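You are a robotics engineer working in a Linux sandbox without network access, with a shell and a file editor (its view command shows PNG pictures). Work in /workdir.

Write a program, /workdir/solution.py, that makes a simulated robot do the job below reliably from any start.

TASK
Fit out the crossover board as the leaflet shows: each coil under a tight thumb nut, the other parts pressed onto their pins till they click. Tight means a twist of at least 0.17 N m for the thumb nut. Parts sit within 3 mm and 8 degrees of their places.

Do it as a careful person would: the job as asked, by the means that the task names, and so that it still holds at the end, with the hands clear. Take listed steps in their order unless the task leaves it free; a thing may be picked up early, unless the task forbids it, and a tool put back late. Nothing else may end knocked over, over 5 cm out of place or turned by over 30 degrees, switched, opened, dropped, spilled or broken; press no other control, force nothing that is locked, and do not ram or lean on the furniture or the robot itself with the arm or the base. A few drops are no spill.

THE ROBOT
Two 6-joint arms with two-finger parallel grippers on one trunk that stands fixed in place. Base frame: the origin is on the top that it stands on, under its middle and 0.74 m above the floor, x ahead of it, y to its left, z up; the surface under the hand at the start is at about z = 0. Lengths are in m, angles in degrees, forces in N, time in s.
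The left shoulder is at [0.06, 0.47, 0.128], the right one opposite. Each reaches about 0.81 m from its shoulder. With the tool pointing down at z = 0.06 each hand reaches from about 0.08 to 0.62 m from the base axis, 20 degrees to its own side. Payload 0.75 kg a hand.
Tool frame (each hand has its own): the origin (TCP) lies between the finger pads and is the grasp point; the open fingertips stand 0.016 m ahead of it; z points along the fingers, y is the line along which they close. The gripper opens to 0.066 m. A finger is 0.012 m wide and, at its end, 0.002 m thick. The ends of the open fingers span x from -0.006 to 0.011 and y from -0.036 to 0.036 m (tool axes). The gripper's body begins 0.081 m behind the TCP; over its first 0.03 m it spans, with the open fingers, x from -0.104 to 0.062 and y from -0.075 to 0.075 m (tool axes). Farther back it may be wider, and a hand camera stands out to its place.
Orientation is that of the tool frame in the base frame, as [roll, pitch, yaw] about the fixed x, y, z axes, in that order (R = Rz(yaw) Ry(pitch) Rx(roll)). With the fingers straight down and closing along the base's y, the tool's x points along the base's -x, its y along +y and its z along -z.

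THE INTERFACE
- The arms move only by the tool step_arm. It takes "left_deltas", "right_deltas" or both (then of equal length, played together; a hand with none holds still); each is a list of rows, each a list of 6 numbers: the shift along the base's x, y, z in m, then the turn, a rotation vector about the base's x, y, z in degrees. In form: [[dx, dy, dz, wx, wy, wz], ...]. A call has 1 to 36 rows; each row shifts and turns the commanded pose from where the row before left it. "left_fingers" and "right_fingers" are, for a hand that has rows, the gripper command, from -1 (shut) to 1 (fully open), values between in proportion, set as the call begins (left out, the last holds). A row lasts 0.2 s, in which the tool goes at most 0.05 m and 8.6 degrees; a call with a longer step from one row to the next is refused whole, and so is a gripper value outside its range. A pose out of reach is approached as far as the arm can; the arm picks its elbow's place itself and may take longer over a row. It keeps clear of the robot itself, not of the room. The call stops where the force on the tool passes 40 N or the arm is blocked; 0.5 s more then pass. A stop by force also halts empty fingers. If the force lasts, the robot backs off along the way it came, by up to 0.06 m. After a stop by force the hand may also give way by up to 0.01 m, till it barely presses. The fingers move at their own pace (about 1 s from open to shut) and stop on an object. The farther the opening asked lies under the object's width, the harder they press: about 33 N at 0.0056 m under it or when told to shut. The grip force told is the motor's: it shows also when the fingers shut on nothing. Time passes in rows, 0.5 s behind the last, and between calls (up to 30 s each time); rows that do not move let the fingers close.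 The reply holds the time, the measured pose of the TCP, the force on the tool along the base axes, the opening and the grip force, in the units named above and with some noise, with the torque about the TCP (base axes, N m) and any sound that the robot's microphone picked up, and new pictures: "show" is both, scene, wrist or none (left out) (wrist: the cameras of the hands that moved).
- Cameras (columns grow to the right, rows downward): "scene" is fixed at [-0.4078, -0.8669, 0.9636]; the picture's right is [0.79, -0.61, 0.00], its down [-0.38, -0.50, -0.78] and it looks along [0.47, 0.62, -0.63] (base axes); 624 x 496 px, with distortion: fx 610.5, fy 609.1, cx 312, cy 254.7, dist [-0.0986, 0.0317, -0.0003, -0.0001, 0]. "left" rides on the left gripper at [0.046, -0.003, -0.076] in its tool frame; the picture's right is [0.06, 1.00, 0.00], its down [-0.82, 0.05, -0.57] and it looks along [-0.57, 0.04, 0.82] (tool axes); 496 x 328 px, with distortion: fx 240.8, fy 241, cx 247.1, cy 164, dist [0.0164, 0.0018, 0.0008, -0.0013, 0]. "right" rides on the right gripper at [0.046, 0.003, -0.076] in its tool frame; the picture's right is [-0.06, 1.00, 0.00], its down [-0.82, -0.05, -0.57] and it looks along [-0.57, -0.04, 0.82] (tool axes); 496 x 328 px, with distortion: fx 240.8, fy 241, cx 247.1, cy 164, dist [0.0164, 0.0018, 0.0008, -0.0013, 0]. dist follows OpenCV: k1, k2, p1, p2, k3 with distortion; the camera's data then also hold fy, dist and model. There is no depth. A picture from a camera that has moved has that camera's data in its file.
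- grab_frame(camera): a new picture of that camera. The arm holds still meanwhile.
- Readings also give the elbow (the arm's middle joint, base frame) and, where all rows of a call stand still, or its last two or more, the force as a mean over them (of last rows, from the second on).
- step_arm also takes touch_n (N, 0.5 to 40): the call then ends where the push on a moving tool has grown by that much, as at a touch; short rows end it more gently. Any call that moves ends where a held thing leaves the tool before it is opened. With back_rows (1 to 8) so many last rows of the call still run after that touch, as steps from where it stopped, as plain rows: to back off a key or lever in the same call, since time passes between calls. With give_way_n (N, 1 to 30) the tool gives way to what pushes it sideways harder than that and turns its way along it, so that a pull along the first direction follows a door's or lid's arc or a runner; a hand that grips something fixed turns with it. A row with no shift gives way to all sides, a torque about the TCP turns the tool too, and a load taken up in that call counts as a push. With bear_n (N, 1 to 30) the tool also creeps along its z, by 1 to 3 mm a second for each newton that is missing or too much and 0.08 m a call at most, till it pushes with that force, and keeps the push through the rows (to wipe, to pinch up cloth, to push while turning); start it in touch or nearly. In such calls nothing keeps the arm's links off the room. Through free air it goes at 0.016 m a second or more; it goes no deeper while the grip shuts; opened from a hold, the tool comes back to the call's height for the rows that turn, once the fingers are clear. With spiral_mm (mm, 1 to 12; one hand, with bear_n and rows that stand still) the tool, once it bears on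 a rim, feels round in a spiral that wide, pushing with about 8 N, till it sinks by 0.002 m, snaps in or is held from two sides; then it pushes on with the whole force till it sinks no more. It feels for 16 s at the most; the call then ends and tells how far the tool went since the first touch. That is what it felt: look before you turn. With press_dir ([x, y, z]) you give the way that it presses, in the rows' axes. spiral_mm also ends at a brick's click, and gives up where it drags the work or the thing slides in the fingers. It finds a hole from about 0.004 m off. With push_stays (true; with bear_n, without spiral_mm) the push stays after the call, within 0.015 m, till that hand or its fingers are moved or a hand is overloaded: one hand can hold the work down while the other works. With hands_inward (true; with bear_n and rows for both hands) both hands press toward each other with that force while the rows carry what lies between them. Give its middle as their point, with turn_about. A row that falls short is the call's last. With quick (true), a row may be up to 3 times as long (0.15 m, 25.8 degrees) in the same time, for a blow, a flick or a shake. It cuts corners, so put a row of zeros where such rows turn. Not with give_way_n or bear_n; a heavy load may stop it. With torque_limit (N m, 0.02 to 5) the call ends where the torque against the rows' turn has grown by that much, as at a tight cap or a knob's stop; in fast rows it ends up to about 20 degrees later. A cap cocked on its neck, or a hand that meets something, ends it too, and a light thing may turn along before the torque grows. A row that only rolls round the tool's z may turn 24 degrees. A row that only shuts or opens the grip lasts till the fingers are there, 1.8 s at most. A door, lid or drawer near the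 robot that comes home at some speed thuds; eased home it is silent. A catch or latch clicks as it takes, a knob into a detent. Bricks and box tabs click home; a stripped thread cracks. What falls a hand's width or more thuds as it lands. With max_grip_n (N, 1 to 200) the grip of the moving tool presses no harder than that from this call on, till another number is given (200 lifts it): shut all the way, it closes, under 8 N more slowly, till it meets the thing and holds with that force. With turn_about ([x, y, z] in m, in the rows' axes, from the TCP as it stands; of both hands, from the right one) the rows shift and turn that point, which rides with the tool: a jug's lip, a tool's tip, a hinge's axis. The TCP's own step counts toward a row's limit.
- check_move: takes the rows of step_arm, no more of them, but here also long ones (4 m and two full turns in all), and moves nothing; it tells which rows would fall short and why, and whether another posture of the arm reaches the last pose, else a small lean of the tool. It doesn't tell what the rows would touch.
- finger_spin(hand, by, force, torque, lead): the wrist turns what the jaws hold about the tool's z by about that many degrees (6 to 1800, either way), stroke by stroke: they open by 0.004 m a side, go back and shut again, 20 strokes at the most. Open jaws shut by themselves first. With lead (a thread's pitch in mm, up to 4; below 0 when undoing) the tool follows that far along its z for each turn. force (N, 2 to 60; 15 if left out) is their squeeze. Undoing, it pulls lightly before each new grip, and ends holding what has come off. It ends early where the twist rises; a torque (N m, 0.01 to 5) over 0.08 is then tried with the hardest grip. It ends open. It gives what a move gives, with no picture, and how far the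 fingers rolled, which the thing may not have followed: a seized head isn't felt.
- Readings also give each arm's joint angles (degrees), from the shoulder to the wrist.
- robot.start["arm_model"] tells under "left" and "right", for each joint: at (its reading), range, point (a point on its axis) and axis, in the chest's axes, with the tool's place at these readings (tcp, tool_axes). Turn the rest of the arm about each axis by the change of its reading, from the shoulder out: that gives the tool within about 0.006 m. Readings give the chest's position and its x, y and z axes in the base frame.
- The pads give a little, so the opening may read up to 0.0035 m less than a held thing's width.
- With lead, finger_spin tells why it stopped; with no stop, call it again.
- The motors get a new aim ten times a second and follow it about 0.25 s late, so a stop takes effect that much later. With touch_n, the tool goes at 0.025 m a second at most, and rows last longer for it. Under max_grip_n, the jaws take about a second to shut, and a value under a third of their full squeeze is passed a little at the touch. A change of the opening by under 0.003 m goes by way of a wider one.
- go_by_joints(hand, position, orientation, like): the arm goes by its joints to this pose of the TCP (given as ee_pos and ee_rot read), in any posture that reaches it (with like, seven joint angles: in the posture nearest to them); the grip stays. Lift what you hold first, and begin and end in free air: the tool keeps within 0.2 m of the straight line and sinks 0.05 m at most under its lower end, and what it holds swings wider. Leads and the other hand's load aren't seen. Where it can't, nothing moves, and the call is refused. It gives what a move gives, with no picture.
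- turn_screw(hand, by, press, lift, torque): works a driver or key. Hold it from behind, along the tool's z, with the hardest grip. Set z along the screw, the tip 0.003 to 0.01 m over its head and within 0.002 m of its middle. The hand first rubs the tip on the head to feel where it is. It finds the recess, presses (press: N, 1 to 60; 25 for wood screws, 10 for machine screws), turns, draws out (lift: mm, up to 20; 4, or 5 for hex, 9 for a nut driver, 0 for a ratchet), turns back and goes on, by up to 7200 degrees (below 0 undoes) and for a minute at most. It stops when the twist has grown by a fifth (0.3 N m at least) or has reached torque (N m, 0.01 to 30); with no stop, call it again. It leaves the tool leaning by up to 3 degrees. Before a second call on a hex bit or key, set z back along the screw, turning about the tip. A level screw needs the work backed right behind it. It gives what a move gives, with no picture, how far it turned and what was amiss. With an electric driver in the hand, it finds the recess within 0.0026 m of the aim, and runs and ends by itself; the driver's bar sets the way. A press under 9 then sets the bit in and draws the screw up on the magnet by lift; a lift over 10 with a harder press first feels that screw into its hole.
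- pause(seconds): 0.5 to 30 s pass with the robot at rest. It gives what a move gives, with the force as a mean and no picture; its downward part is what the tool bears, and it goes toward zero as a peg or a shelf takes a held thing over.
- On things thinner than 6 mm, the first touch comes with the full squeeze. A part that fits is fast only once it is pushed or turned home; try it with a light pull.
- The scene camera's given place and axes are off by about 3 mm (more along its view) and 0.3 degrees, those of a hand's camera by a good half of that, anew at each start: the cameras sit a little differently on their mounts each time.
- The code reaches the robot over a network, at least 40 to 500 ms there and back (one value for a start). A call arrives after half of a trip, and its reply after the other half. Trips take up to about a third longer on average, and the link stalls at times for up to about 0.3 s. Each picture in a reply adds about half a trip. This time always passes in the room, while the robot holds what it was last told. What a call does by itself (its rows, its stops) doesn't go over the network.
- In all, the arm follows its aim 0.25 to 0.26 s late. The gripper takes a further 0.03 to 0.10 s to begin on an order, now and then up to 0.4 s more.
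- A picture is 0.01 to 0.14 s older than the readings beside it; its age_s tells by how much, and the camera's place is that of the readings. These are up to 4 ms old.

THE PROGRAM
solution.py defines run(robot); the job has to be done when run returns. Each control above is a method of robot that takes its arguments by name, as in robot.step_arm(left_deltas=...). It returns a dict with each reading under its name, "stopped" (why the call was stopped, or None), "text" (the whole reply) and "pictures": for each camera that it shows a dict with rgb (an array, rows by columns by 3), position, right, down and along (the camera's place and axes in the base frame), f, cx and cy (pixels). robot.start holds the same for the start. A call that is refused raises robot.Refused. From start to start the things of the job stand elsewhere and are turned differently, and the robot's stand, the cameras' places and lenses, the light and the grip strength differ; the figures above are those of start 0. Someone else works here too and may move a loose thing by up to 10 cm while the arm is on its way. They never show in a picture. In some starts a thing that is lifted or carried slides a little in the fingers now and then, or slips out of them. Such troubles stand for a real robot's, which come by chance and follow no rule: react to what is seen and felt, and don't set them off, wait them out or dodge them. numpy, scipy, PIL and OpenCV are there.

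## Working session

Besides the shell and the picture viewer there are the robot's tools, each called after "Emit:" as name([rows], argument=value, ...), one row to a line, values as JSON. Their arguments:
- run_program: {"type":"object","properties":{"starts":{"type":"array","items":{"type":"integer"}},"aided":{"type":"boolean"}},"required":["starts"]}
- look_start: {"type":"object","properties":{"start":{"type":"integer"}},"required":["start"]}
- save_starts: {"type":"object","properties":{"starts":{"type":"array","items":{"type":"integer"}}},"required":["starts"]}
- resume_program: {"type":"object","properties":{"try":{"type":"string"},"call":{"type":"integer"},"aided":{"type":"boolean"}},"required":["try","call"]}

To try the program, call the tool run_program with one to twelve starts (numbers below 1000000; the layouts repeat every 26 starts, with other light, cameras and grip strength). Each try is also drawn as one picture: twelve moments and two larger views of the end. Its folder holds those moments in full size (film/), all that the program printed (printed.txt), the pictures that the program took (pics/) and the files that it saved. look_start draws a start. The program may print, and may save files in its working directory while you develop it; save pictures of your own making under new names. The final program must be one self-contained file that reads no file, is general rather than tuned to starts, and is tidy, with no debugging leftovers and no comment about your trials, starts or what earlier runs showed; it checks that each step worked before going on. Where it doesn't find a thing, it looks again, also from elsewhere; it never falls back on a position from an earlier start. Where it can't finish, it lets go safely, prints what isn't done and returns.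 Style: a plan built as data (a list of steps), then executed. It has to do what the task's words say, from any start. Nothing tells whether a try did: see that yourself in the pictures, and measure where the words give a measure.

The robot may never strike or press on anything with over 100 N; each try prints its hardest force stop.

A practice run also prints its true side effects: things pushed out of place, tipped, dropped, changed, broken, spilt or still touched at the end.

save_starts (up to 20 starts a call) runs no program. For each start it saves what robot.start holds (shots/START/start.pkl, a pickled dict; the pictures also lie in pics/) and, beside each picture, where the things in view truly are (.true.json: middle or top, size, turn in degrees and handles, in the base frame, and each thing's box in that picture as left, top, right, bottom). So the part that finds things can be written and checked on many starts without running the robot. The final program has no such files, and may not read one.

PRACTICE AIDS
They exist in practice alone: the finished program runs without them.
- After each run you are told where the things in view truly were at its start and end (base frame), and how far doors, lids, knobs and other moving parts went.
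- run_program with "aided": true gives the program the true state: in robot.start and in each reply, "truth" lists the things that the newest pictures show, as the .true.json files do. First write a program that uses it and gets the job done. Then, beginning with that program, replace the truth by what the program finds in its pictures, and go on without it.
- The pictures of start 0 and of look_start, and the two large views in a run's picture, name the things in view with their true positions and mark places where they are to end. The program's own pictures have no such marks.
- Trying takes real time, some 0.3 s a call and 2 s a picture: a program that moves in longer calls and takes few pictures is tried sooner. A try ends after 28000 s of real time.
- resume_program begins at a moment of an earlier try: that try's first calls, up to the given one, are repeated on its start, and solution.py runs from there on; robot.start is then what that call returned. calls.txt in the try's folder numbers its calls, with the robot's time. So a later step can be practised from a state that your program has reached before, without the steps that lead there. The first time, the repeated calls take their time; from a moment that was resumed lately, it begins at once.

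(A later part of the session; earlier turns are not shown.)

```bash
cd /workdir; wc -l src/*.py; cat src/a_base.py src/b_board.py
```

```text
  224 src/a_base.py
  101 src/b_board.py
  212 src/c_arm.py
  146 src/d_shape.py
  149 src/e_find.py
   99 src/f_bench.py
  110 src/g_plan.py
  361 src/h_job.py
 1402 total
"""Fits out the crossover board: coils, thumb nuts, then the plug-in parts, in the leaflet's order.

Each arm first calibrates itself on the board's white print. Parts are found by fitting their
shapes to the edges in the hand cameras' pictures, on the table and again in the hand, and are
seated by feel. Poses are 4 x 4 matrices in the base frame, lengths are in m and angles in radians.
"""
from copy import copy
from dataclasses import dataclass
from functools import cache, cached_property
from itertools import islice, product

import cv2
import numpy as np
from scipy.optimize import least_squares
from scipy.spatial.transform import Rotation

MM = 0.001
DEG = np.pi / 180
UP = np.array([0.0, 0.0, 1.0])
inv = np.linalg.inv
norm = np.linalg.norm


# ---------------------------------------------------------------- geometry

def pose(position=(0, 0, 0), turn=(0, 0, 0)):
    """The pose with this position and rotation vector."""
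    matrix = np.eye(4)
    matrix[:3, :3] = cv2.Rodrigues(np.asarray(turn, float))[0]
    matrix[:3, 3] = position
    return matrix


def standing(x, y, z, yaw):
    return pose((x, y, z), (0, 0, yaw))


def moved(frame, shift=(0, 0, 0), turn=(0, 0, 0)):
    """The frame shifted, and turned about its own origin, in the outer axes."""
    result = pose(turn=turn) @ frame
    result[:3, 3] = frame[:3, 3] + shift
    return result


def raised(frame, height):
    return moved(frame, height * UP)


def difference(goal, frame):
    """The shift and the turn that take the frame to the goal, as six numbers."""
    turn = Rotation.from_matrix(goal[:3, :3] @ frame[:3, :3].T).as_rotvec()
    return np.r_[goal[:3, 3] - frame[:3, 3], turn]


def transform(frame, points):
    return np.asarray(points) @ frame[:3, :3].T + frame[:3, 3]


def yaw_of(frame):
    return np.arctan2(frame[1, 0], frame[0, 0])


def wrapped(angle, period=2 * np.pi):
    return (angle + period / 2) % period - period / 2


def unit(vectors):
    return vectors / np.maximum(norm(vectors, axis=-1, keepdims=True), 1e-12)


def pointing_down(position, heading, lean=0.0):
    """A tool pose with the fingers down and the camera looking toward the heading.

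    A positive lean swings the fingertips toward the heading.
    """
    return pose(position, (0, 0, heading)) @ pose(turn=(0, np.pi - lean, 0))


def heading_of(tool):
    return np.arctan2(-tool[0, 1], tool[1, 1])


def fit_pose(residuals, start, spread, scale, rounds=3):
    """Robust Gauss-Newton on a small parameter vector whose prior is zero, with this spread.

    Returns the parameters and their covariance.
    """
    values = np.array(start, float)
    for _ in range(rounds):
        errors = residuals(values)
        slopes = np.stack([(residuals(values + step) - errors) / 1e-5 for step in np.eye(len(values)) * 1e-5], 1)
        weights = 1 / (1 + (errors / scale) ** 2)
        information = slopes.T @ (slopes * weights[:, None]) + np.diag(1 / spread ** 2)
        values -= np.linalg.solve(information, slopes.T @ (weights * errors) + values / spread ** 2)
    return values, inv(information)


# ---------------------------------------------------------------- pictures

# One finger in the tool frame (mm), its y counted from the pad: three straight edges, and two
# convex pieces that cover its outline.
FINGER_EDGES = np.array([[(8.78, 0.29, 17.88), (15.84, 18.84, -20.0)],
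                         [(8.78, 0.29, 17.88), (-0.98, -0.18, 16.65)],
                         [(-0.98, -0.18, 16.65), (-17.99, 4.57, -30.0)]]) * MM
FINGER_PIECES = [np.array(piece) * MM for piece in (
    [(8.8, 0.3, 17.9), (-1, -0.2, 16.6), (-33, 8.6, -71), (21.2, 33, -49), (21, 3.8, -39), (-20, 30, -71)],
    [(28.3, 3.5, -46), (28.3, 24, -45.5), (27, 34, -50), (-33, 8.6, -71), (-30, 45, -71), (28, 45, -71),
     (21, 4, -60)])]


def on_finger(points, side, opening):
    return (points + (0, opening / 2, 0)) * (1, side, 1)


class View:
    """A picture with its lens and the best known pose of its camera."""

    def __init__(self, picture):
        self.rgb = np.asarray(picture["rgb"], np.float32)
        self.smooth = cv2.GaussianBlur(self.rgb, (0, 0), 0.7)
        self.lens = np.array([[picture["f"], 0, picture["cx"]], [0, picture["fy"], picture["cy"]], [0, 0, 1.0]])
        self.distortion = np.array(picture["dist"], float)
        axes = np.array([picture["right"], picture["down"], picture["along"]]).T
        self.told = pose(picture["position"], Rotation.from_matrix(axes).as_rotvec())
        self.camera = self.told
        self.free = np.ones(self.rgb.shape[:2], np.uint8)
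        self.tool = None
        self.opening = None

    @cached_property
    def slopes(self):
        """The slopes of the three colours' logarithms to the right, then downward."""
        logarithm = np.log(self.smooth + 25)
        slopes = [cv2.Sobel(logarithm, cv2.CV_32F, *order, scale=1 / 8) for order in ((1, 0), (0, 1))]
        return np.concatenate(slopes, 2) * self.free[..., None]

    @cached_property
    def tints(self):
        """Each pixel's redness, blueness and brightness against the table's, as logarithms."""
        red, green, blue = np.moveaxis(np.log(self.smooth + 10), 2, 0)
        tints = np.dstack([red - green, blue - green, (red + green + blue) / 3])
        table = tints[(self.free > 0) & (blue > np.maximum(red + 0.03, green)) & (green > 4.2)]
        return tints - (np.median(table, 0) if len(table) > 500 else np.float32((-0.15, 0.12, 4.9)))

    def project(self, points, camera=None):
        """Pixels of the points; those outside the lens's field land far outside the picture."""
        camera = self.camera if camera is None else camera
        local = (np.asarray(points) - camera[:3, 3]) @ camera[:3, :3]
        depth = np.maximum(local[..., 2], 1e-3)
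        x, y = local[..., 0] / depth, local[..., 1] / depth
        k1, k2, p1, p2, k3 = self.distortion
        r = np.minimum(x * x + y * y, 2.0)
        gain = 1 + r * (k1 + r * (k2 + r * k3))
        u = x * gain + 2 * p1 * np.clip(x * y, -1, 1) + p2 * (r + 2 * np.minimum(x * x, 2))
        v = y * gain + 2 * p2 * np.clip(x * y, -1, 1) + p1 * (r + 2 * np.minimum(y * y, 2))
        return np.stack([u, v], -1) * self.lens.diagonal()[:2] + self.lens[:2, 2]

    def on_plane(self, pixels, height):
        """Where the rays through these pixels meet the level plane at this height."""
        flat = cv2.undistortPoints(np.reshape(pixels, (-1, 1, 2)).astype(float), self.lens, self.distortion)[:, 0]
        rays = np.c_[flat, np.ones(len(flat))] @ self.camera[:3, :3].T
        return self.camera[:3, 3] + rays * ((height - self.camera[2, 3]) / np.minimum(rays[:, 2:], -1e-3))

    def sample(self, image, pixels):
        """The image's values at the pixels, zero outside it."""
        flat = np.clip(np.reshape(pixels, (-1, 2)), -9, 9999).astype(np.float32)
        padded = np.zeros((-(-max(len(flat), 1) // 512) * 512, 2), np.float32)
        padded[:len(flat)] = flat
        values = cv2.remap(image, padded.reshape(-1, 512, 2), None, cv2.INTER_LINEAR)
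        return values.reshape(len(padded), -1)[:len(flat)].reshape(np.shape(pixels)[:-1] + image.shape[2:])

    def sees(self, pixels):
        return self.sample(self.free, pixels) > 0

    def normals(self, points, tangents, camera=None):
        """Pixels of points on an edge, and the edge's unit normals in the picture."""
        pixels = self.project(points, camera)
        along = unit(self.project(points + 1e-4 * tangents, camera) - pixels)
        return pixels, np.stack([along[..., 1], -along[..., 0]], -1)

    def mask(self, pixels):
        """Leaves out what lies within the pixels' hull."""
        hull = cv2.convexHull(np.round(pixels).astype(np.int32))
        cv2.fillConvexPoly(self.free, hull, 0)
        cv2.polylines(self.free, [hull], True, 0, 6)

    def mask_fingers(self, mount):
        self.free[:] = 0
        self.free[3:-3, 3:-3] = 1
        for side, piece in product((-1, 1), FINGER_PIECES):
            self.mask(self.project(on_finger(piece, side, self.opening), mount))


def peaks(strength, offsets):
    """For each row of strengths: the offset of its highest peak, the peak's index, and whether it is one."""
    rows = np.arange(len(strength))
    best = np.clip(strength.argmax(1), 1, len(offsets) - 2)
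    before, at, after = strength[rows, best - 1], strength[rows, best], strength[rows, best + 1]
    fraction = 0.5 * (before - after) / np.minimum(before - 2 * at + after, -1e-6)
    return offsets[best] + np.clip(fraction, -1, 1) * (offsets[1] - offsets[0]), best, (at >= before) & (at >= after)


def find_mount(views, told_mount):
    """The camera's true pose on the gripper, from the open fingers' edges in several pictures."""
    view = views[0]
    grey = np.mean([v.smooth.mean(2) for v in views], 0).astype(np.float32)
    points, tangents = [], []
    for side, ((start, end), count, low, high, outward) in product((-1, 1), zip(
            FINGER_EDGES, (14, 5, 16), (0.08, 0.25, 0.08), (0.7, 0.75, 0.9), (1, -1, -1))):
        points.append(on_finger(start + np.linspace(low, high, count)[:, None] * (end - start), side, view.opening))
        tangents.append(np.tile(unit(end - start) * (1, side, 1) * outward * side, (count, 1)))
    points, tangents = np.vstack(points), np.vstack(tangents)
    change = np.zeros(6)
    for reach in (22, 14, 8, 4, 2):
        pixels, normals = view.normals(points, tangents, moved(told_mount, change[:3], change[3:]))
        offsets = np.arange(-reach, reach + 0.1, 0.25)
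        line = pixels[:, None] + offsets[:, None] * normals[:, None]
        outside, inside = (view.sample(grey, line + d * normals[:, None]) for d in (0.75, -0.75))
        offset, _, good = peaks((outside - inside) * (inside > 0), offsets)
        found = pixels + offset[:, None] * normals
        change, _ = fit_pose(
            lambda c: ((view.project(points, moved(told_mount, c[:3], c[3:])) - found) * normals).sum(1)[good],
            change, np.array([5 * MM] * 3 + [0.3 * DEG] * 3), reach / 5)
    return moved(told_mount, change[:3], change[3:])


# ---------------------------------------------------------------- the board

BOARD_SIZE = np.array([0.300, 0.170])
BOARD_TOP = 0.022
# The white outlines, in mm from the board's middle: x, y and a radius or a length and a width.
PRINT = {"L1": (-108, 42, 28.1), "L2": (-32, 42, 22.05), "L3": (32, 42, 17.05),
         "R1": (80, 42, 25.2, 16.15), "R2": (124, 42, 25.2, 16.15),
         "C1": (-115, -20, 31.25, 31.15), "C2": (-62, -20, 25.15, 25.15), "C3": (-5, -20, 37.1, 21.15),
         "C4": (52, -20, 29.15, 17.15), "F1": (110, -20, 23.2, 16.15),
         "IN": (-75, -66, 41.15, 19.3), "OUT": (75, -66, 41.15, 19.3)}


def print_lines(step=2.0):
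    """Points along the white outlines and their tangents, in the board's frame."""
    points, tangents = [], []
    for x, y, *size in PRINT.values():
        if len(size) == 1:
            angles = np.arange(0, 2 * np.pi, step / size[0])
            points.append((x, y) + size[0] * np.c_[np.cos(angles), np.sin(angles)])
            tangents.append(np.c_[-np.sin(angles), np.cos(angles)])
            continue
        for across in np.array([(1, 0), (0, 1), (-1, 0), (0, -1)]):
            along = across[::-1]
            half = abs(along @ size) / 2 - 2
            run = np.linspace(-half, half, int(2 * half / step) + 1)
            points.append((x, y) + across * size / 2 + run[:, None] * along)
            tangents.append(np.tile(along, (len(run), 1)))
    return np.pad(np.vstack(points) * MM, ((0, 0), (0, 1))), np.pad(np.vstack(tangents), ((0, 0), (0, 1)))


PRINT_POINTS, PRINT_TANGENTS = print_lines()


def search_board(view, guess, reach, yaws, cell):
    """The board's pose within a reach and some yaws of the guess, by its green face and its white print."""
    red, green, blue = np.moveaxis(view.smooth, 2, 0)
    is_green = np.clip(((green - np.maximum(red, blue)) / (green + 10) - 0.08) * 12, -1, 1) * view.free
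    lines = np.minimum(cv2.morphologyEx(view.smooth.min(2), cv2.MORPH_TOPHAT, np.ones((7, 7), np.uint8)), 40) / 40
    lines = (lines - cv2.GaussianBlur(lines, (0, 0), 4)) * view.free
    margin, steps = round(0.016 / cell), round(reach / cell)
    half = np.round(BOARD_SIZE / 2 / cell).astype(int) + margin
    face = -np.ones(2 * half[::-1] + 1, np.float32)
    face[margin:-margin, margin:-margin] = 1
    drawn = np.zeros_like(face)
    spots = np.round(PRINT_POINTS[:, :2] / cell).astype(int) + half
    drawn[spots[:, 1], spots[:, 0]] = 1
    drawn = cv2.GaussianBlur(drawn, (0, 0), 1.0)
    xs, ys = (np.arange(-n - steps, n + steps + 1) * cell for n in half)
    grid = np.stack([*np.meshgrid(xs, ys), np.zeros((len(ys), len(xs)))], -1)
    best = (-np.inf, None)
    for yaw in yaws:
        frame = guess @ standing(0, 0, 0, yaw)
        pixels = view.project(transform(frame, grid))
        score = (cv2.matchTemplate(view.sample(is_green, pixels), face / face.size, cv2.TM_CCORR)
                 + cv2.matchTemplate(view.sample(lines, pixels), drawn / drawn.sum(), cv2.TM_CCORR))
        _, top, _, (column, row) = cv2.minMaxLoc(score)
        if top > best[0]:
            best = (top, frame @ pose(((column - steps) * cell, (row - steps) * cell, 0)))
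    return best[1]


def fit_print(view, board, spread, hidden=None, reaches=(5, 4, 3, 2, 1.5)):
    """The camera's pose that lays the board's print on the picture's white lines.

    Returns that pose, how many points of the print agree with it, and its covariance.
    """
    points = transform(board, PRINT_POINTS)
    tangents = PRINT_TANGENTS @ board[:3, :3].T
    shown = view.sees(view.project(points)) if hidden is None else view.sees(view.project(points)) & ~hidden(points)
    points, tangents = points[shown], tangents[shown]
    white = np.ascontiguousarray(view.smooth.min(2))
    change, agreeing, covariance = np.zeros(6), 0, np.diag(spread ** 2)
    for reach in reaches if len(points) else ():
        pixels, normals = view.normals(points, tangents, moved(view.camera, change[:3], change[3:]))
        offsets = np.arange(-reach, reach + 0.1, 0.5)
        line = pixels[:, None] + offsets[:, None] * normals[:, None]
        left, middle, right = (view.sample(white, line + d * normals[:, None]) for d in (-3, 0, 3))
        offset, best, good = peaks((2 * middle - left - right) * (np.minimum(left, right) > 0), offsets)
        good &= (middle - np.maximum(left, right))[np.arange(len(best)), best] > 15
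        found = pixels + offset[:, None] * normals

        def errors(c):
            return ((view.project(points, moved(view.camera, c[:3], c[3:])) - found) * normals).sum(1)[good]

        change, covariance = fit_pose(errors, change, spread, reach / 4)
        agreeing = int((abs(errors(change)) < 0.5).sum())
    return moved(view.camera, change[:3], change[3:]), agreeing, covariance


def sight_board(view, guess):
    """The camera's pose in the board's frame, though its given tilt be some degrees off, or None."""
    given = view.camera
    for pitch, roll in sorted(product((0, -3, 3, -6, 6), (0, -4, 4)), key=norm):
        view.camera = given @ pose(turn=(pitch * DEG, roll * DEG, 0))
        board = search_board(view, guess, 0.06, np.arange(-12, 12.1, 1.5) * DEG, 2 * MM)
        camera, agreeing, _ = fit_print(view, board, np.array([0.02] * 3 + [0.1] * 3), reaches=(7, 6, 5, 4, 3, 2, 1.5))
        if agreeing > max(120, 0.65 * view.sees(view.project(transform(board, PRINT_POINTS), camera)).sum()):
            return inv(board) @ camera
    return None
```

```bash
cd /workdir; cat src/c_arm.py src/d_shape.py
```

```text
# ---------------------------------------------------------------- the arms

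FULL_OPENING = 0.066
STILL = [0.0] * 6
TOOL_AXES = np.array([[0, 0, 1, 0], [0, 1, 0, 0], [-1, 0, 0, 0], [0, 0, 0, 1.0]])


class Setback(Exception):
    """Something went otherwise than planned; the step can be tried again."""


class Arm:
    """One arm: its kinematics, the errors of its readings, and its motions between true poses.

    Its angles are the waist's azimuth, the dips of the upper arm and of the forearm against it,
    and the wrist's roll, pitch and roll.
    """

    def __init__(self, robot, side):
        self.robot, self.side, self.reply = robot, side, robot.start
        model = robot.start["arm_model"][side]
        points = np.array(model["point"])
        self.shoulder = points[1] + robot.start["chest position"]
        self.upper, self.fore = norm(points[3] - points[1]), norm(points[5] - points[3])
        self.hand = norm(model["tcp"] - points[5])
        self.ranges = np.array(model["range"])[[0, 1, 3, 4, 5, 6]] * DEG
        self.ranges[4, 0] = 12 * DEG    # the wrist stays bent, clear of its singular pose
        self.zeros = np.array([0, *(np.array(model["at"])[[1, 3]] * DEG - self.angles(self.reading())[1:3]), 0, 0, 0])
        self.offsets = np.zeros(6)
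        self.told_mount = self.mount = inv(self.reading()) @ View(robot.start["pictures"][side]).told
        self.aim = self.reading()
        self.load = None
        self.held = None
        self.clicks = 0

    # Kinematics.

    def forward(self, angles):
        frame = pose(self.shoulder, (0, 0, angles[0])) @ pose(turn=(0, angles[1], 0))
        frame = frame @ pose((self.upper, 0, 0), (0, angles[2], 0)) @ pose((self.fore, 0, 0), (angles[3], 0, 0))
        return frame @ pose(turn=(0, angles[4], 0)) @ pose((self.hand, 0, 0), (angles[5], 0, 0)) @ TOOL_AXES

    def wrist(self, tool):
        return tool[:3, 3] - self.hand * tool[:3, 2] - self.shoulder

    def angles(self, tool):
        x, y, z = self.wrist(tool)
        span = min(norm((x, y, z)), self.upper + self.fore - 1e-6)
        bend = np.arccos((span ** 2 - self.upper ** 2 - self.fore ** 2) / (2 * self.upper * self.fore))
        dip = -np.arctan2(z, np.hypot(x, y)) - np.arcsin(self.fore * np.sin(bend) / span)
        azimuth = np.arctan2(y, x)
        rest = (pose(turn=(0, 0, azimuth)) @ pose(turn=(0, dip + bend, 0))).T @ tool @ TOOL_AXES.T
        return np.array([azimuth, dip, bend, np.arctan2(rest[1, 0], -rest[2, 0]),
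                         np.arccos(np.clip(rest[0, 0], -1, 1)), np.arctan2(rest[0, 1], rest[0, 2])])

    def slack(self, tool):
        """How far the pose is within reach, in m; a degree to a joint's end counts as a mm."""
        angles = self.angles(tool) - self.offsets + self.zeros
        joints = min((angles - self.ranges[:, 0]).min(), (self.ranges[:, 1] - angles).min()) / DEG - 3
        return min(joints * MM, self.upper + self.fore - 3 * MM - norm(self.wrist(tool)))

    def within_reach(self, tool):
        """The pose, drawn toward the shoulder as far as needed."""
        wrist = self.wrist(tool)
        radius = np.sqrt((self.upper + self.fore - 0.012) ** 2 - wrist[2] ** 2)
        return moved(tool, -max(0, norm(wrist[:2]) - radius) * unit(wrist * (1, 1, 0)))

    def between(self, start, end):
        """Poses on the straight line from one pose to another, with the wrist's joints turning evenly."""
        first, last = self.angles(start), self.angles(end)
        count = int(max(norm(end[:3, 3] - start[:3, 3]) / 0.038, abs(last - first).max() / (7 * DEG))) + 1
        path = []
        for share in np.arange(1, count + 1) / count:
            tool = self.forward(first + share * (last - first))
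            tool[:3, 3] = start[:3, 3] + share * (end[:3, 3] - start[:3, 3])
            path.append(self.within_reach(tool))
        return path

    def reading(self):
        turn = Rotation.from_euler("xyz", self.reply[self.side + "_ee_rot"], degrees=True).as_rotvec()
        return pose(self.reply[self.side + "_ee_pos"], turn)

    def corrected(self, reading):
        return self.forward(self.angles(reading) + self.offsets)

    def tool(self):
        """The tool's true pose."""
        return self.corrected(self.reading())

    def opening(self):
        return self.reply[self.side + "_grip_width"]

    # Friction: a joint stands still till its aim leads it by the half width of a band.

    def band(self, angles):
        """The middle and the half width of each joint's band; both grow with the arm's leverage."""
        reach = self.upper * np.cos(angles[1]) + self.fore * np.cos(angles[1] + angles[2])
        return (np.array([0, 0.22 - 2.72 * reach, -0.5, 0, 0.1, 0]) * DEG,
                np.array([0.15, 1.7 * reach - 0.03, 0.39, 0.14, 0.13, 0.12]) * DEG)

    def rows_through(self, path, pace):
        """Rows through true poses. Each joint is led by its band as it moves, and not at all in the end."""
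        tools = [self.tool()]
        for tool in path:
            change = difference(tool, tools[-1])
            count = int(max(norm(change[:3]) / pace, norm(change[3:]) / (7 * DEG))) + 1
            tools += [moved(tools[-1], *np.split(change * k / count, 2)) for k in range(1, count + 1)]
        angles = np.unwrap([self.angles(tool) for tool in tools], axis=0) - self.offsets
        last, goals = angles[0], [*angles[1:-1], *(angles[-1] - np.outer((0.4, 0.1, 0, 0), angles[-1] - angles[-2]))]
        lead, aims = np.zeros(6), [self.aim]
        for goal in goals:
            moves = abs(goal - last) > 0.06 * DEG
            lead, last = np.where(moves, np.sign(goal - last), lead), np.where(moves, goal, last)
            middle, half = self.band(goal)
            aims.append(self.forward(goal + middle + lead * half))
        aims.append(self.forward(goal + middle))
        rows = []
        for change in map(difference, aims[1:], aims):
            count = int(max(norm(change[:3]) / 0.049, norm(change[3:]) / (8.5 * DEG))) + 1
            rows += [change / count] * count
        return rows

    # Calls.

    def deltas(self, rows):
        return {self.side + "_deltas": [[*map(float, row[:3]), *map(float, np.degrees(row[3:]))] for row in rows]}

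    def step(self, rows, opening=None, **options):
        """Plays rows of shifts and turns; with an opening, the fingers go there."""
        if opening is not None:
            options[self.side + "_fingers"] = float(np.clip(2 * opening / FULL_OPENING - 1, -1, 1))
        self.reply = self.robot.step_arm(**self.deltas(rows), **options)
        self.clicks += "snap" in self.reply["text"]
        for row in rows:
            self.aim = moved(self.aim, row[:3], row[3:])
        if self.reply["stopped"] or "bear_n" in options:
            self.aim = self.reading()
        return self.reply

    def push(self, path, pace, **options):
        """Moves through true poses, though something may hold the tool back."""
        rows = self.rows_through(path, pace)
        for first in range(0, len(rows), 36):
            if self.step(rows[first:first + 36], **options)["stopped"]:
                raise Setback(self.reply["stopped"])

    def follow(self, path, pace=0.04, **options):
        """Moves through true poses in free air, where the joints show how the aim really lies."""
        self.push(path, pace, **options)
        angles = self.angles(self.reading())
        centred = self.forward(angles + self.band(angles)[0])
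        self.aim = moved(self.aim, *np.split(difference(centred, self.aim) / 2, 2))

    def settle(self, goal, within=1.0 * MM, tries=4):
        """Works off what is left between the tool and a goal close by."""
        for _ in range(tries):
            error = difference(goal, self.tool())
            if norm(error[:2]) < within and abs(error[2]) < 2 * within and norm(error[3:]) < 1 * DEG:
                return
            self.follow([goal], pace=0.01)

    def lower(self, tool, beyond=0.0):
        """Goes down to a pose, or a little beyond. Returns how far above the pose the tool has stayed."""
        self.push([raised(tool, -beyond)], 0.005)
        return self.tool()[2, 3] - tool[2, 3]

    def bear(self, force):
        self.step([STILL] * 6, bear_n=force, press_dir=[0, 0, -1])

    def roll(self, angle, pace, **options):
        """Turns the last joint alone to the angle."""
        turn = angle - self.angles(self.aim)[5]
        count = int(abs(turn) / pace) + 1
        return self.step([np.r_[0, 0, 0, self.aim[:3, 2] * turn / count]] * count, **options)

    def can_follow(self, path):
        """Asks the robot whether the arm keeps clear of its own body on the path."""
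        aims = [self.aim] + [self.forward(self.angles(tool) - self.offsets) for tool in path[::-4][::-1]]
        return "fall short" not in self.robot.check_move(**self.deltas(map(difference, aims[1:], aims)))["text"]

    def look(self):
        """A picture from the hand, with the camera's pose as well as it is known."""
        view = View(self.robot.grab_frame(camera=self.side)["pictures"][self.side])
        view.opening = self.opening()
        self.place_view(view)
        return view

    def place_view(self, view):
        view.tool = self.corrected(view.told @ inv(self.told_mount))
        view.camera = view.tool @ self.mount
        view.mask_fingers(self.mount)


def calibrate(arms, sightings, board):
    """Fits the arms' joint offsets and the board's pose to the cameras' poses as seen from the board."""
    spread = np.array([0.7, 0.7, 0.7, 3, 2, 5] * len(arms)) * DEG
    read = [arm.angles(view.told @ inv(arm.told_mount)) for arm, view, _ in sightings]

    def errors(values):
        frame = standing(*values[:2], BOARD_TOP, values[2])
        offsets = dict(zip(arms, values[3:].reshape(-1, 6)))
        misses = [difference(frame @ seen, arm.forward(angles + offsets[arm]) @ arm.mount)
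                  for (arm, _, seen), angles in zip(sightings, read)]
        return np.r_[np.ravel(np.array(misses) / ([0.6 * MM] * 3 + [0.15 * DEG] * 3)), values[3:] / spread]

    start = np.r_[board[:2, 3], yaw_of(board), np.ravel([arm.offsets for arm in arms])]
    fit = least_squares(errors, start, loss="soft_l1", f_scale=2.0, x_scale=0.01)
    for arm, offsets in zip(arms, fit.x[3:].reshape(-1, 6)):
        arm.offsets = offsets
    return standing(*fit.x[:2], BOARD_TOP, fit.x[2]), np.median(abs(fit.fun))


# ---------------------------------------------------------------- shapes

class Prism:
    """An upright convex solid, given in mm: a box (length, width) or a cylinder (diameter)."""

    def __init__(self, size, low, high, colour=None):
        self.round, self.colour = len(size) == 1, colour
        self.low, self.high = low * MM, high * MM
        angles = np.arange(32) * np.pi / 16
        corners = np.c_[np.cos(angles), np.sin(angles)] if self.round else np.array([(1, 1), (-1, 1), (-1, -1), (1, -1)])
        self.corners = np.pad(corners * size * MM / 2, ((0, 0), (0, 1)))
        self.sides = np.roll(self.corners, -1, 0) - self.corners
        self.normals = np.vstack([unit(np.cross(self.sides, UP)), UP, -UP])
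        self.limits = np.r_[(self.normals[:-2] * self.corners).sum(1), self.high, -self.low]

    def distance(self, points):
        """How far the points lie outside it, at the least. Heights are surer, so a gap above counts threefold."""
        gaps = points @ self.normals.T - self.limits
        return np.maximum(gaps.max(-1), 3 * gaps[..., -2])

    def hides(self, points, eye):
        start, end = points @ self.normals.T - self.limits + 0.1 * MM, self.normals @ eye - self.limits
        crossing = start / np.where(abs(start - end) < 1e-9, 1e-9, start - end)
        enters = np.where(start > 0, np.where(end > 0, 1, crossing), 0).max(1)
        return enters < np.where((start <= 0) & (end > 0), crossing, 1).min(1)

    def edges(self, step):
        """Rows of a point on an edge, its tangent and the normals of the two faces that meet there."""
        rows = []
        for index, (corner, side, normal) in enumerate(zip(self.corners, self.sides, self.normals)):
            for (height, cap), share in product(((self.high, UP), (self.low, -UP)), shares(norm(side), step)):
                rows.append((corner + share * side + height * UP, unit(side), normal, cap))
            for share in shares(self.high - self.low, step):
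                height = self.low + share * (self.high - self.low)
                rows.append((corner + height * UP, UP, normal, self.normals[:-2][index - 1]))
        return np.array(rows)

    def patches(self):
        """Rows of a point on a face, clear of its edges, and the face's normal."""
        middles = (self.corners + self.sides / 2)[::3 if self.round else 1]
        spots = np.vstack([middles] + [middles + share * self.sides for share in (-0.3, 0.3) if not self.round])
        normals = np.resize(self.normals[:-2:3 if self.round else 1], spots.shape)
        rows = [(spots * share + height * UP, 0 * spots + cap)
                for share in (0.5, 0.72) for height, cap in ((self.high, UP), (self.low, -UP))]
        if self.high - self.low > 4 * MM:
            rows += [(spots + (self.low + share * (self.high - self.low)) * UP, normals) for share in (0.3, 0.5, 0.7)]
        return np.vstack([np.stack(row, 1) for row in rows])


def shares(length, step):
    count = max(1, round(length / step))
    return (np.arange(count) + 0.5) / count


class Shape:
    """Prisms on a common upright axis, whose origin is the middle of the underside."""

    def __init__(self, *prisms, step=2.5 * MM):
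        self.prisms = prisms
        edges, patches = [p.edges(step) for p in prisms], [p.patches() for p in prisms]
        self.edges, self.patches = np.vstack(edges), np.vstack(patches)
        self.is_smooth = np.concatenate([p.round & (e[:, 1, 2] > 0.5) for p, e in zip(prisms, edges)])
        self.colours = np.concatenate([[p.colour] * len(rows) for p, rows in zip(prisms, patches)])
        self.points = self.edges[:, 0]
        self.middle = self.points[:, 2].max() / 2 * UP

    def distance(self, points):
        return np.min([prism.distance(points) for prism in self.prisms], 0)

    def hides(self, points, eye):
        return np.any([prism.hides(points, eye) for prism in self.prisms], 0)

    def resting(self, turned):
        """The pose with this orientation in which it touches the plane z = 0, its middle over the origin."""
        x, y, _ = transform(turned, self.middle)
        return moved(turned, (-x, -y, -transform(turned, self.points)[:, 2].min()))

    def outline(self, frame, view):
        """The edge points that the view shows, their tangents, and which of them are on a silhouette."""
        eye = transform(inv(frame), view.camera[:3, 3])
        facing = np.einsum("nfk,nk->nf", self.edges[:, 2:], eye - self.edges[:, 0]) > 0
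        rim = facing[:, 0] != facing[:, 1]
        shown = np.flatnonzero(rim | (facing[:, 0] & ~self.is_smooth))
        shown = shown[~self.hides(self.edges[shown, 0], eye)]
        return self.edges[shown, 0], self.edges[shown, 1], rim[shown]

    def faces(self, frame, view):
        """The points on its faces that the view shows, and their colours."""
        eye = transform(inv(frame), view.camera[:3, 3])
        facing = (self.patches[:, 1] * unit(eye - self.patches[:, 0])).sum(1) > 0.35
        shown = np.flatnonzero(facing & self.colours.astype(bool))
        shown = shown[~self.hides(self.patches[shown, 0], eye)]
        return self.patches[shown, 0], self.colours[shown]


@dataclass
class Kind:
    """A kind of part, with its length, width and height where it is gripped."""
    shape: Shape
    size: np.ndarray
    grips: tuple        # heights of the fingertips over its underside, the best first
    waist: float        # where on its axis it is gripped when it has fallen over
    period: float       # the turn after which it looks the same, or 0 if it is round
    tilts: tuple        # the turns about x and y, in degrees, in or near which it may come to rest
    is_box: bool = False

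    def stances(self, fallen):
        """The poses to look for."""
        return [self.shape.resting(standing(0, 0, 0, yaw) @ pose(turn=np.array([*tilt, 0]) * DEG))
                for tilt in (self.tilts if fallen else [(0, 0)])
                for yaw in np.arange(0, 2 * np.pi if max(tilt) % 180 else self.period or 0.1, 15 * DEG)]


def block(length, width, height, colour):
    shape = Shape(Prism((length - 0.6, width - 0.5), 0, height - 1.3, colour))
    return Kind(shape, np.array([length, width, height]) * MM, (8 * MM, max(height - 12, 9) * MM), height / 2 * MM,
                np.pi, ((0, 0), (45, 0), (90, 0), (0, 45), (0, 90)), True)


def can(foot, diameter, height, colour):
    shape = Shape(Prism((foot, foot), 0, 6.5, "black"), Prism((diameter - 0.3,), 6.5, height - 1.7, colour),
                  Prism((diameter - 5.6,), height - 0.3, height - 0.1, "metal"))
    return Kind(shape, np.array([diameter, diameter, height]) * MM, (11 * MM, (height - 15) * MM), (height / 2 + 3) * MM,
                np.pi / 2, ((0, 0), (0, 50), (0, 92), (0, 130), (0, 180)))


def coil(diameter, height):
    shape = Shape(Prism((diameter,), 0, 2, "black"), Prism((diameter - 2,), 2, height - 2, "copper"),
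                  Prism((diameter,), height - 2, height, "black"), Prism((7.5,), height, height + 0.2))
    return Kind(shape, np.array([diameter, diameter, height]) * MM, (max(height - 16, 4) * MM,), height / 2 * MM,
                0, ((0, 0), (0, 40), (0, 90)))


def nut():
    shape = Shape(Prism((13,), 0, 4.5, "brass"), Prism((24.7,), 4.5, 11.2, "brass"), Prism((6.8,), 11.6, 11.8))
    return Kind(shape, np.array([25, 25, 13]) * MM, (3 * MM,), 8.5 * MM,
                0, ((0, 0), (0, 35), (0, 90), (0, 150), (0, 180)))


KINDS = {"large coil": coil(52, 28), "medium coil": coil(40, 22), "small coil": coil(30, 16), "thumb nut": nut(),
         "cement resistor": block(22, 13, 34, "white"), "black capacitor": can(22, 20, 36, "black"),
         "blue capacitor": can(28, 26, 48, "blue"), "red capacitor": block(26, 14, 23, "red"),
         "yellow capacitor": block(34, 18, 28, "yellow"), "tweeter fuse": block(20, 13, 24, "orange"),
         "terminal strip": block(38, 16, 20, "grey")}
```

```bash
cd /workdir; cat src/e_find.py src/f_bench.py
```

```text
# ---------------------------------------------------------------- finding things

EDGE_CONTRAST = 0.05
LEAFLET_WIDTH = 0.42
# The least and the most redness, blueness and brightness of each colour: see View.tints.
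COLOURS = {"table": ((-0.05, -0.04, -0.9), (0.04, 0.05, 0.6)), "black": ((-0.05, -0.18, -4.0), (0.2, 0.05, -0.55)),
           "copper": ((0.35, -0.9, -1.7), (0.8, -0.3, 0.1)), "brass": ((0.19, -0.7, -1.0), (0.42, -0.28, 0.7)),
           "grey": ((0.07, -0.14, -0.8), (0.17, -0.06, 0.3)), "white": ((0.1, -0.2, -0.4), (0.2, -0.09, 0.8)),
           "metal": ((0.04, -0.17, -2.0), (0.18, -0.04, 0.9)), "red": ((0.55, -0.28, -1.5), (1.7, 0.0, 0.3)),
           "orange": ((0.45, -1.25, -0.9), (0.95, -0.4, 0.4)), "yellow": ((0.15, -1.8, -1.0), (0.4, -0.75, 0.5)),
           "blue": ((-0.55, 0.2, -1.6), (-0.12, 0.65, -0.1)), "green": ((-1.0, -0.7, -1.8), (-0.03, -0.13, 0.5))}
SHINY = ["brass", "metal", "white"]


def likeness(view, pixels, colours):
    """How well the pixels have these colours, from 0 to 1."""
    low, high = np.moveaxis([COLOURS[colour] for colour in colours], 1, 0)
    tints = view.sample(view.tints, pixels)
    return np.clip(1 - (np.maximum(low - tints, tints - high) / (0.04, 0.04, 0.2)).max(-1), 0, 1)


def contrast(view, pixels, normals):
    """How sharply the colour changes across the edges at these pixels, less its change along them."""
    slopes = view.sample(view.slopes, pixels)
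    across = normals[..., :1] * slopes[..., :3] + normals[..., 1:] * slopes[..., 3:]
    along = normals[..., 1:] * slopes[..., :3] - normals[..., :1] * slopes[..., 3:]
    return norm(across, axis=-1) - norm(along, axis=-1)


def fit_shape(shape, guess, views, spread, reaches=(4, 3, 2, 1.5)):
    """The pose near the guess that lays the shape's edges on those in the views.

    The spread is that of a shift and a turn in the outer axes, about the shape's middle.
    """
    middle = pose(shape.middle)
    change = np.zeros(6)

    def placed(c):
        return moved(guess @ middle, c[:3], c[3:]) @ inv(middle)

    for reach in reaches:
        frame, matches = placed(change), []
        offsets = np.arange(-reach - 0.5, reach + 0.6, 0.5)
        for view in views:
            points, tangents, rim = shape.outline(frame, view)
            pixels, normals = view.normals(transform(frame, points), tangents @ frame[:3, :3].T)
            strength = contrast(view, pixels[:, None] + offsets[:, None] * normals[:, None], normals[:, None])
            offset, best, good = peaks(strength * (1 - 0.4 * (offsets / reach) ** 2 * (reach > 2)), offsets)
            weight = np.clip(strength[np.arange(len(best)), best] / EDGE_CONTRAST - 0.3, 0, 1) * np.where(rim, 1, 0.6)
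            matches.append((view, points, pixels + offset[:, None] * normals, normals * (weight * good)[:, None]))

        def errors(c):
            return np.concatenate([((view.project(transform(placed(c), points)) - found) * normals).sum(1)
                                   for view, points, found, normals in matches])

        change, _ = fit_pose(errors, change, spread, reach / 3, rounds=2)
    return placed(change)


def share(values, weights, seen):
    """The weighted mean of each row of values, in which those that aren't seen count little, and as zero."""
    return (values * weights * seen).sum(-1) / ((weights * np.where(seen, 1, 0.2)).sum(-1) + 1e-6)


def support(shape, frame, view, shifts=np.zeros((1, 3)), slack=1.0):
    """For each shift of the shape: the shares of its edges and of its colours that the view bears out."""
    points, tangents, rim = shape.outline(frame, view)
    points = transform(frame, points)
    normals = view.normals(points, tangents @ frame[:3, :3].T)[1]
    pixels = view.project(points + shifts[:, None])
    strength = np.max([contrast(view, pixels + d * normals, normals) for d in (-slack, 0, slack)], 0)
    edges = share(np.clip(strength / EDGE_CONTRAST, 0, 1), np.where(rim, 1, 0.3), view.sees(pixels))
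    spots, colours = shape.faces(frame, view)
    pixels = view.project(transform(frame, spots) + shifts[:, None])
    glare = (view.sample(view.smooth, pixels)[..., 0] > 235) & np.isin(colours, SHINY)
    return edges, share(np.maximum(likeness(view, pixels, colours), 0.8 * glare), 1, view.sees(pixels))


def level_grid(middle, reach, cell):
    """Points of a level grid about the middle, in rows along x."""
    xs, ys = (np.arange(-round(r / cell), round(r / cell) + 1) * cell for r in np.broadcast_to(reach, 2))
    return np.stack([*np.meshgrid(xs, ys), np.zeros((len(ys), len(xs)))], -1) + middle


def views_of(views, points):
    """The four nearest views that show most of the points."""
    shown = {view: view.sees(view.project(points)).mean() for view in views}
    return sorted((view for view in views if shown[view] > 0.5),
                  key=lambda view: norm(view.camera[:3, 3] - points.mean(0)) / shown[view] ** 3)[:4]


def spots_of_things(views, grid, allowed):
    """The places on the grid, best first, where the views agree that something covers the table or the board."""
    total, count = -0.1, 0.1
    for view in views:
        pixels = view.project(grid + 0.01 * UP)
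        weight = view.sees(pixels) * np.clip((0.3 / norm(grid - view.camera[:3, 3], axis=-1)) ** 2, 0, 1)
        bare = np.maximum(likeness(view, pixels, ["table"]), likeness(view, pixels, ["green"]))
        total += weight * np.log(1 - 0.85 * bare)
        count += weight
    covered = (np.clip(np.exp(total / count) - 0.4, 0, 1) * allowed).astype(np.float32)
    cell = grid[0, 1, 0] - grid[0, 0, 0]
    blurred = sum(cv2.GaussianBlur(covered, (0, 0), width / cell) for width in (5 * MM, 11 * MM))
    tops = (blurred == cv2.dilate(blurred, np.ones((2 * round(0.01 / cell) + 1,) * 2))) & (blurred > 0.15)
    return grid[tops][np.argsort(-blurred[tops])]


def find_at(shape, views, spot, stances, loose=False):
    """The best pose of the shape near a spot on a level face, and its score up to 1.

    It starts from the best of some stances. Only a loose fit changes their tilt and their height.
    """
    views = views_of(views, transform(pose(spot) @ stances[0], 1.2 * shape.points[::5]))
    shifts = level_grid(0, 12.5 * MM, 2.5 * MM).reshape(-1, 3)
    starts = []
    for stance in stances if views else ():
        frame = pose(spot) @ stance
        slack = max(1.0, 0.8 * MM * views[0].lens[0, 0] / norm(views[0].camera[:3, 3] - spot))
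        edges, colours = np.mean([support(shape, frame, view, shifts, slack) for view in views[:2 + loose]], 0)
        if not starts and colours.max() < (0.15 if loose else 0.3):
            break
        starts.append(((edges + colours).max(), moved(frame, shifts[(edges + colours).argmax()])))
    spread = np.r_[np.array([4, 4, 3 if loose else 0.3]) * MM, np.array([8 if loose else 0.01] * 2 + [8]) * DEG]
    results = [(0.0, None)]
    for _, frame in sorted(starts, key=lambda start: -start[0])[:8 if loose else 2]:
        frame = fit_shape(shape, frame, views, spread, (6, 4, 3, 2, 1.5)[not loose:])
        edges, colours = np.mean([support(shape, frame, view) for view in views], 0)[:, 0]
        results.append((edges * (0.3 + 0.7 * colours), frame))
    return max(results, key=lambda result: result[0])


def find_leaflet(views, grid):
    """The middle of the leaflet's lower edge, with x pointing behind it: the bare table ends there."""
    bare = np.max([likeness(view, pixels, ["table"]) * view.sees(pixels)
                   for view, pixels in ((view, view.project(grid)) for view in views)], 0).astype(np.float32)
    cell = grid[0, 1, 0] - grid[0, 0, 0]
    best = (-np.inf, None)
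    for yaw in np.arange(-25, 25.1, 1) * DEG:
        x, y, _ = np.moveaxis(transform(standing(0, 0, 0, -yaw), level_grid(0, (0.15, 0.27), cell)), 2, 0)
        near = (abs(x) < 0.03) & (abs(y) < LEAFLET_WIDTH / 2 + 0.03)
        under = near & (x > 0) & (abs(y) < LEAFLET_WIDTH / 2)
        pattern = (near.astype(np.float32) - 2 * under) / near.sum()
        score = cv2.filter2D(2 * bare - 1, -1, pattern.astype(np.float32), borderType=cv2.BORDER_CONSTANT)
        _, top, _, (column, row) = cv2.minMaxLoc(score, (grid[..., 0] > 0.41).astype(np.uint8))
        if top > best[0]:
            best = (top, standing(*grid[row, column], yaw))
    return best[1] if best[0] > 0.6 else None


# ---------------------------------------------------------------- the bench

TIP = 17 * MM           # from the TCP to the fingertips
PAD = 2 * MM            # the middle of the pads along the tool's x
CRUISE = 0.117          # the TCP's height on its way
STUDS = {"L1": 42, "L2": 36, "L3": 30}
TABLE_MIDDLE, TABLE_REACH = np.array([0.335, 0, 0]), np.array([0.385, 0.58])
FINGER_HULL = np.array([(x, y, 17 - up) for up in range(0, 67, 6)
                        for x in (-1.5 - 0.37 * up, 4, 9 + 0.19 * up) for y in (0, 2 + 0.49 * up)]) * MM
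BODY_HULL = np.array([(x, side * y, z) for z in (-75, -110, -150) for side in (-1, 1) for x, y in (
    (-106, 0), (-106, 20), (-80, 40), (-55, 60), (-30, 78), (0, 78), (30, 78), (58, 54), (85, 30), (85, 0))]) * MM


@dataclass(eq=False)
class Part:
    name: str
    frame: np.ndarray
    place: str = None       # where it has been fitted

    @property
    def kind(self):
        return KINDS[self.name]

    @property
    def middle(self):
        return transform(self.frame, self.kind.size[2] / 2 * UP)


def solid(size, low, high):
    return Shape(Prism(size, low, high), step=1.0)


class Bench:
    """Where everything is, as far as it has been seen."""

    def __init__(self, arms):
        self.board = self.leaflet = None
        self.parts = []
        self.fixtures = [(solid((104,), 0, 55), pose()), (solid((80,), 0, 100), pose()),
                         (solid((50,), 0, 600), pose((0, 0, 0.09), (0, -18 * DEG, 0)))]
        for arm in arms:
            foot = pose(arm.shoulder * (1, 1, 0))
            self.fixtures += [(solid((215,), 0, 25), foot), (solid((140,), 0, 80), foot), (solid((120,), 0, 160), foot)]

    def set_board(self, board):
        self.board = board
        self.fixtures += [(solid((310, 180), -22, 0), board), (solid((356, 26), -22, -15), board)]
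        self.fixtures += [(solid((6,), 0, height), self.place(name)) for name, height in STUDS.items()]

    def set_leaflet(self, leaflet):
        self.leaflet = leaflet
        self.fixtures.append((solid((330, 430), -200, 0), leaflet @ pose(turn=(0, -60 * DEG, 0)) @ pose((0.16, 0, 0))))

    def place(self, name):
        return self.board @ pose(np.array([*PRINT[name][:2], 0]) * MM)

    def level(self, points):
        """The height of the board or the table under the points."""
        return BOARD_TOP * (abs(transform(inv(self.board), points)[..., :2]) < BOARD_SIZE / 2).all(-1)

    def grid(self, middle, reach, cell):
        """Points on the table and the board, and at which of them a part's middle could be."""
        grid = level_grid(middle * (1, 1, 0), reach, cell)
        grid[..., 2] = self.level(grid)
        room = np.min([shape.distance(transform(inv(frame), grid + 5 * MM * UP)) for shape, frame in self.fixtures], 0)
        return grid, (room > 3 * MM) & (abs(grid - TABLE_MIDDLE)[..., :2] < TABLE_REACH).all(-1)

    def room(self, points, but=None):
        """How far the points are from everything but the table and one part."""
        low, high = points.min(0) - 0.06, points.max(0) + 0.06
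        near = [(part.kind.shape, part.frame) for part in self.parts
                if part is not but and (low < part.middle).all() and (part.middle < high).all()]
        return np.min([shape.distance(transform(inv(frame), points)) for shape, frame in self.fixtures + near], 0)

    def clearance(self, tool, opening, but=None):
        """The least distance of the gripper from everything but the table and one part."""
        hull = np.vstack([BODY_HULL] + [on_finger(FINGER_HULL, side, opening) for side in (-1, 1)])
        return self.room(transform(tool, hull), but).min()

    def hides(self, points, eye):
        """Which of the points are behind a part."""
        return np.any([part.kind.shape.hides(transform(inv(part.frame), points), transform(inv(part.frame), eye))
                       for part in self.parts], 0)

    def identify(self, views, spots, wanted):
        """Adds the parts that stand at the spots, at most as many of each name as are wanted."""
        finds = []
        for spot, name in product(spots, set(wanted)):
            period = KINDS[name].period
            turns = [standing(0, 0, 0, yaw) for yaw in np.arange(0, period or 0.1, 15 * DEG)]
            finds.append((*find_at(KINDS[name].shape, views, spot, turns), name))
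        wanted = list(wanted)
        for score, frame, name in sorted(finds, key=lambda find: -find[0]):
            part = Part(name, frame)
            if score > 0.5 and name in wanted and all(norm((part.middle - p.middle)[:2]) > 0.018 for p in self.parts):
                self.parts.append(part)
                wanted.remove(name)
```

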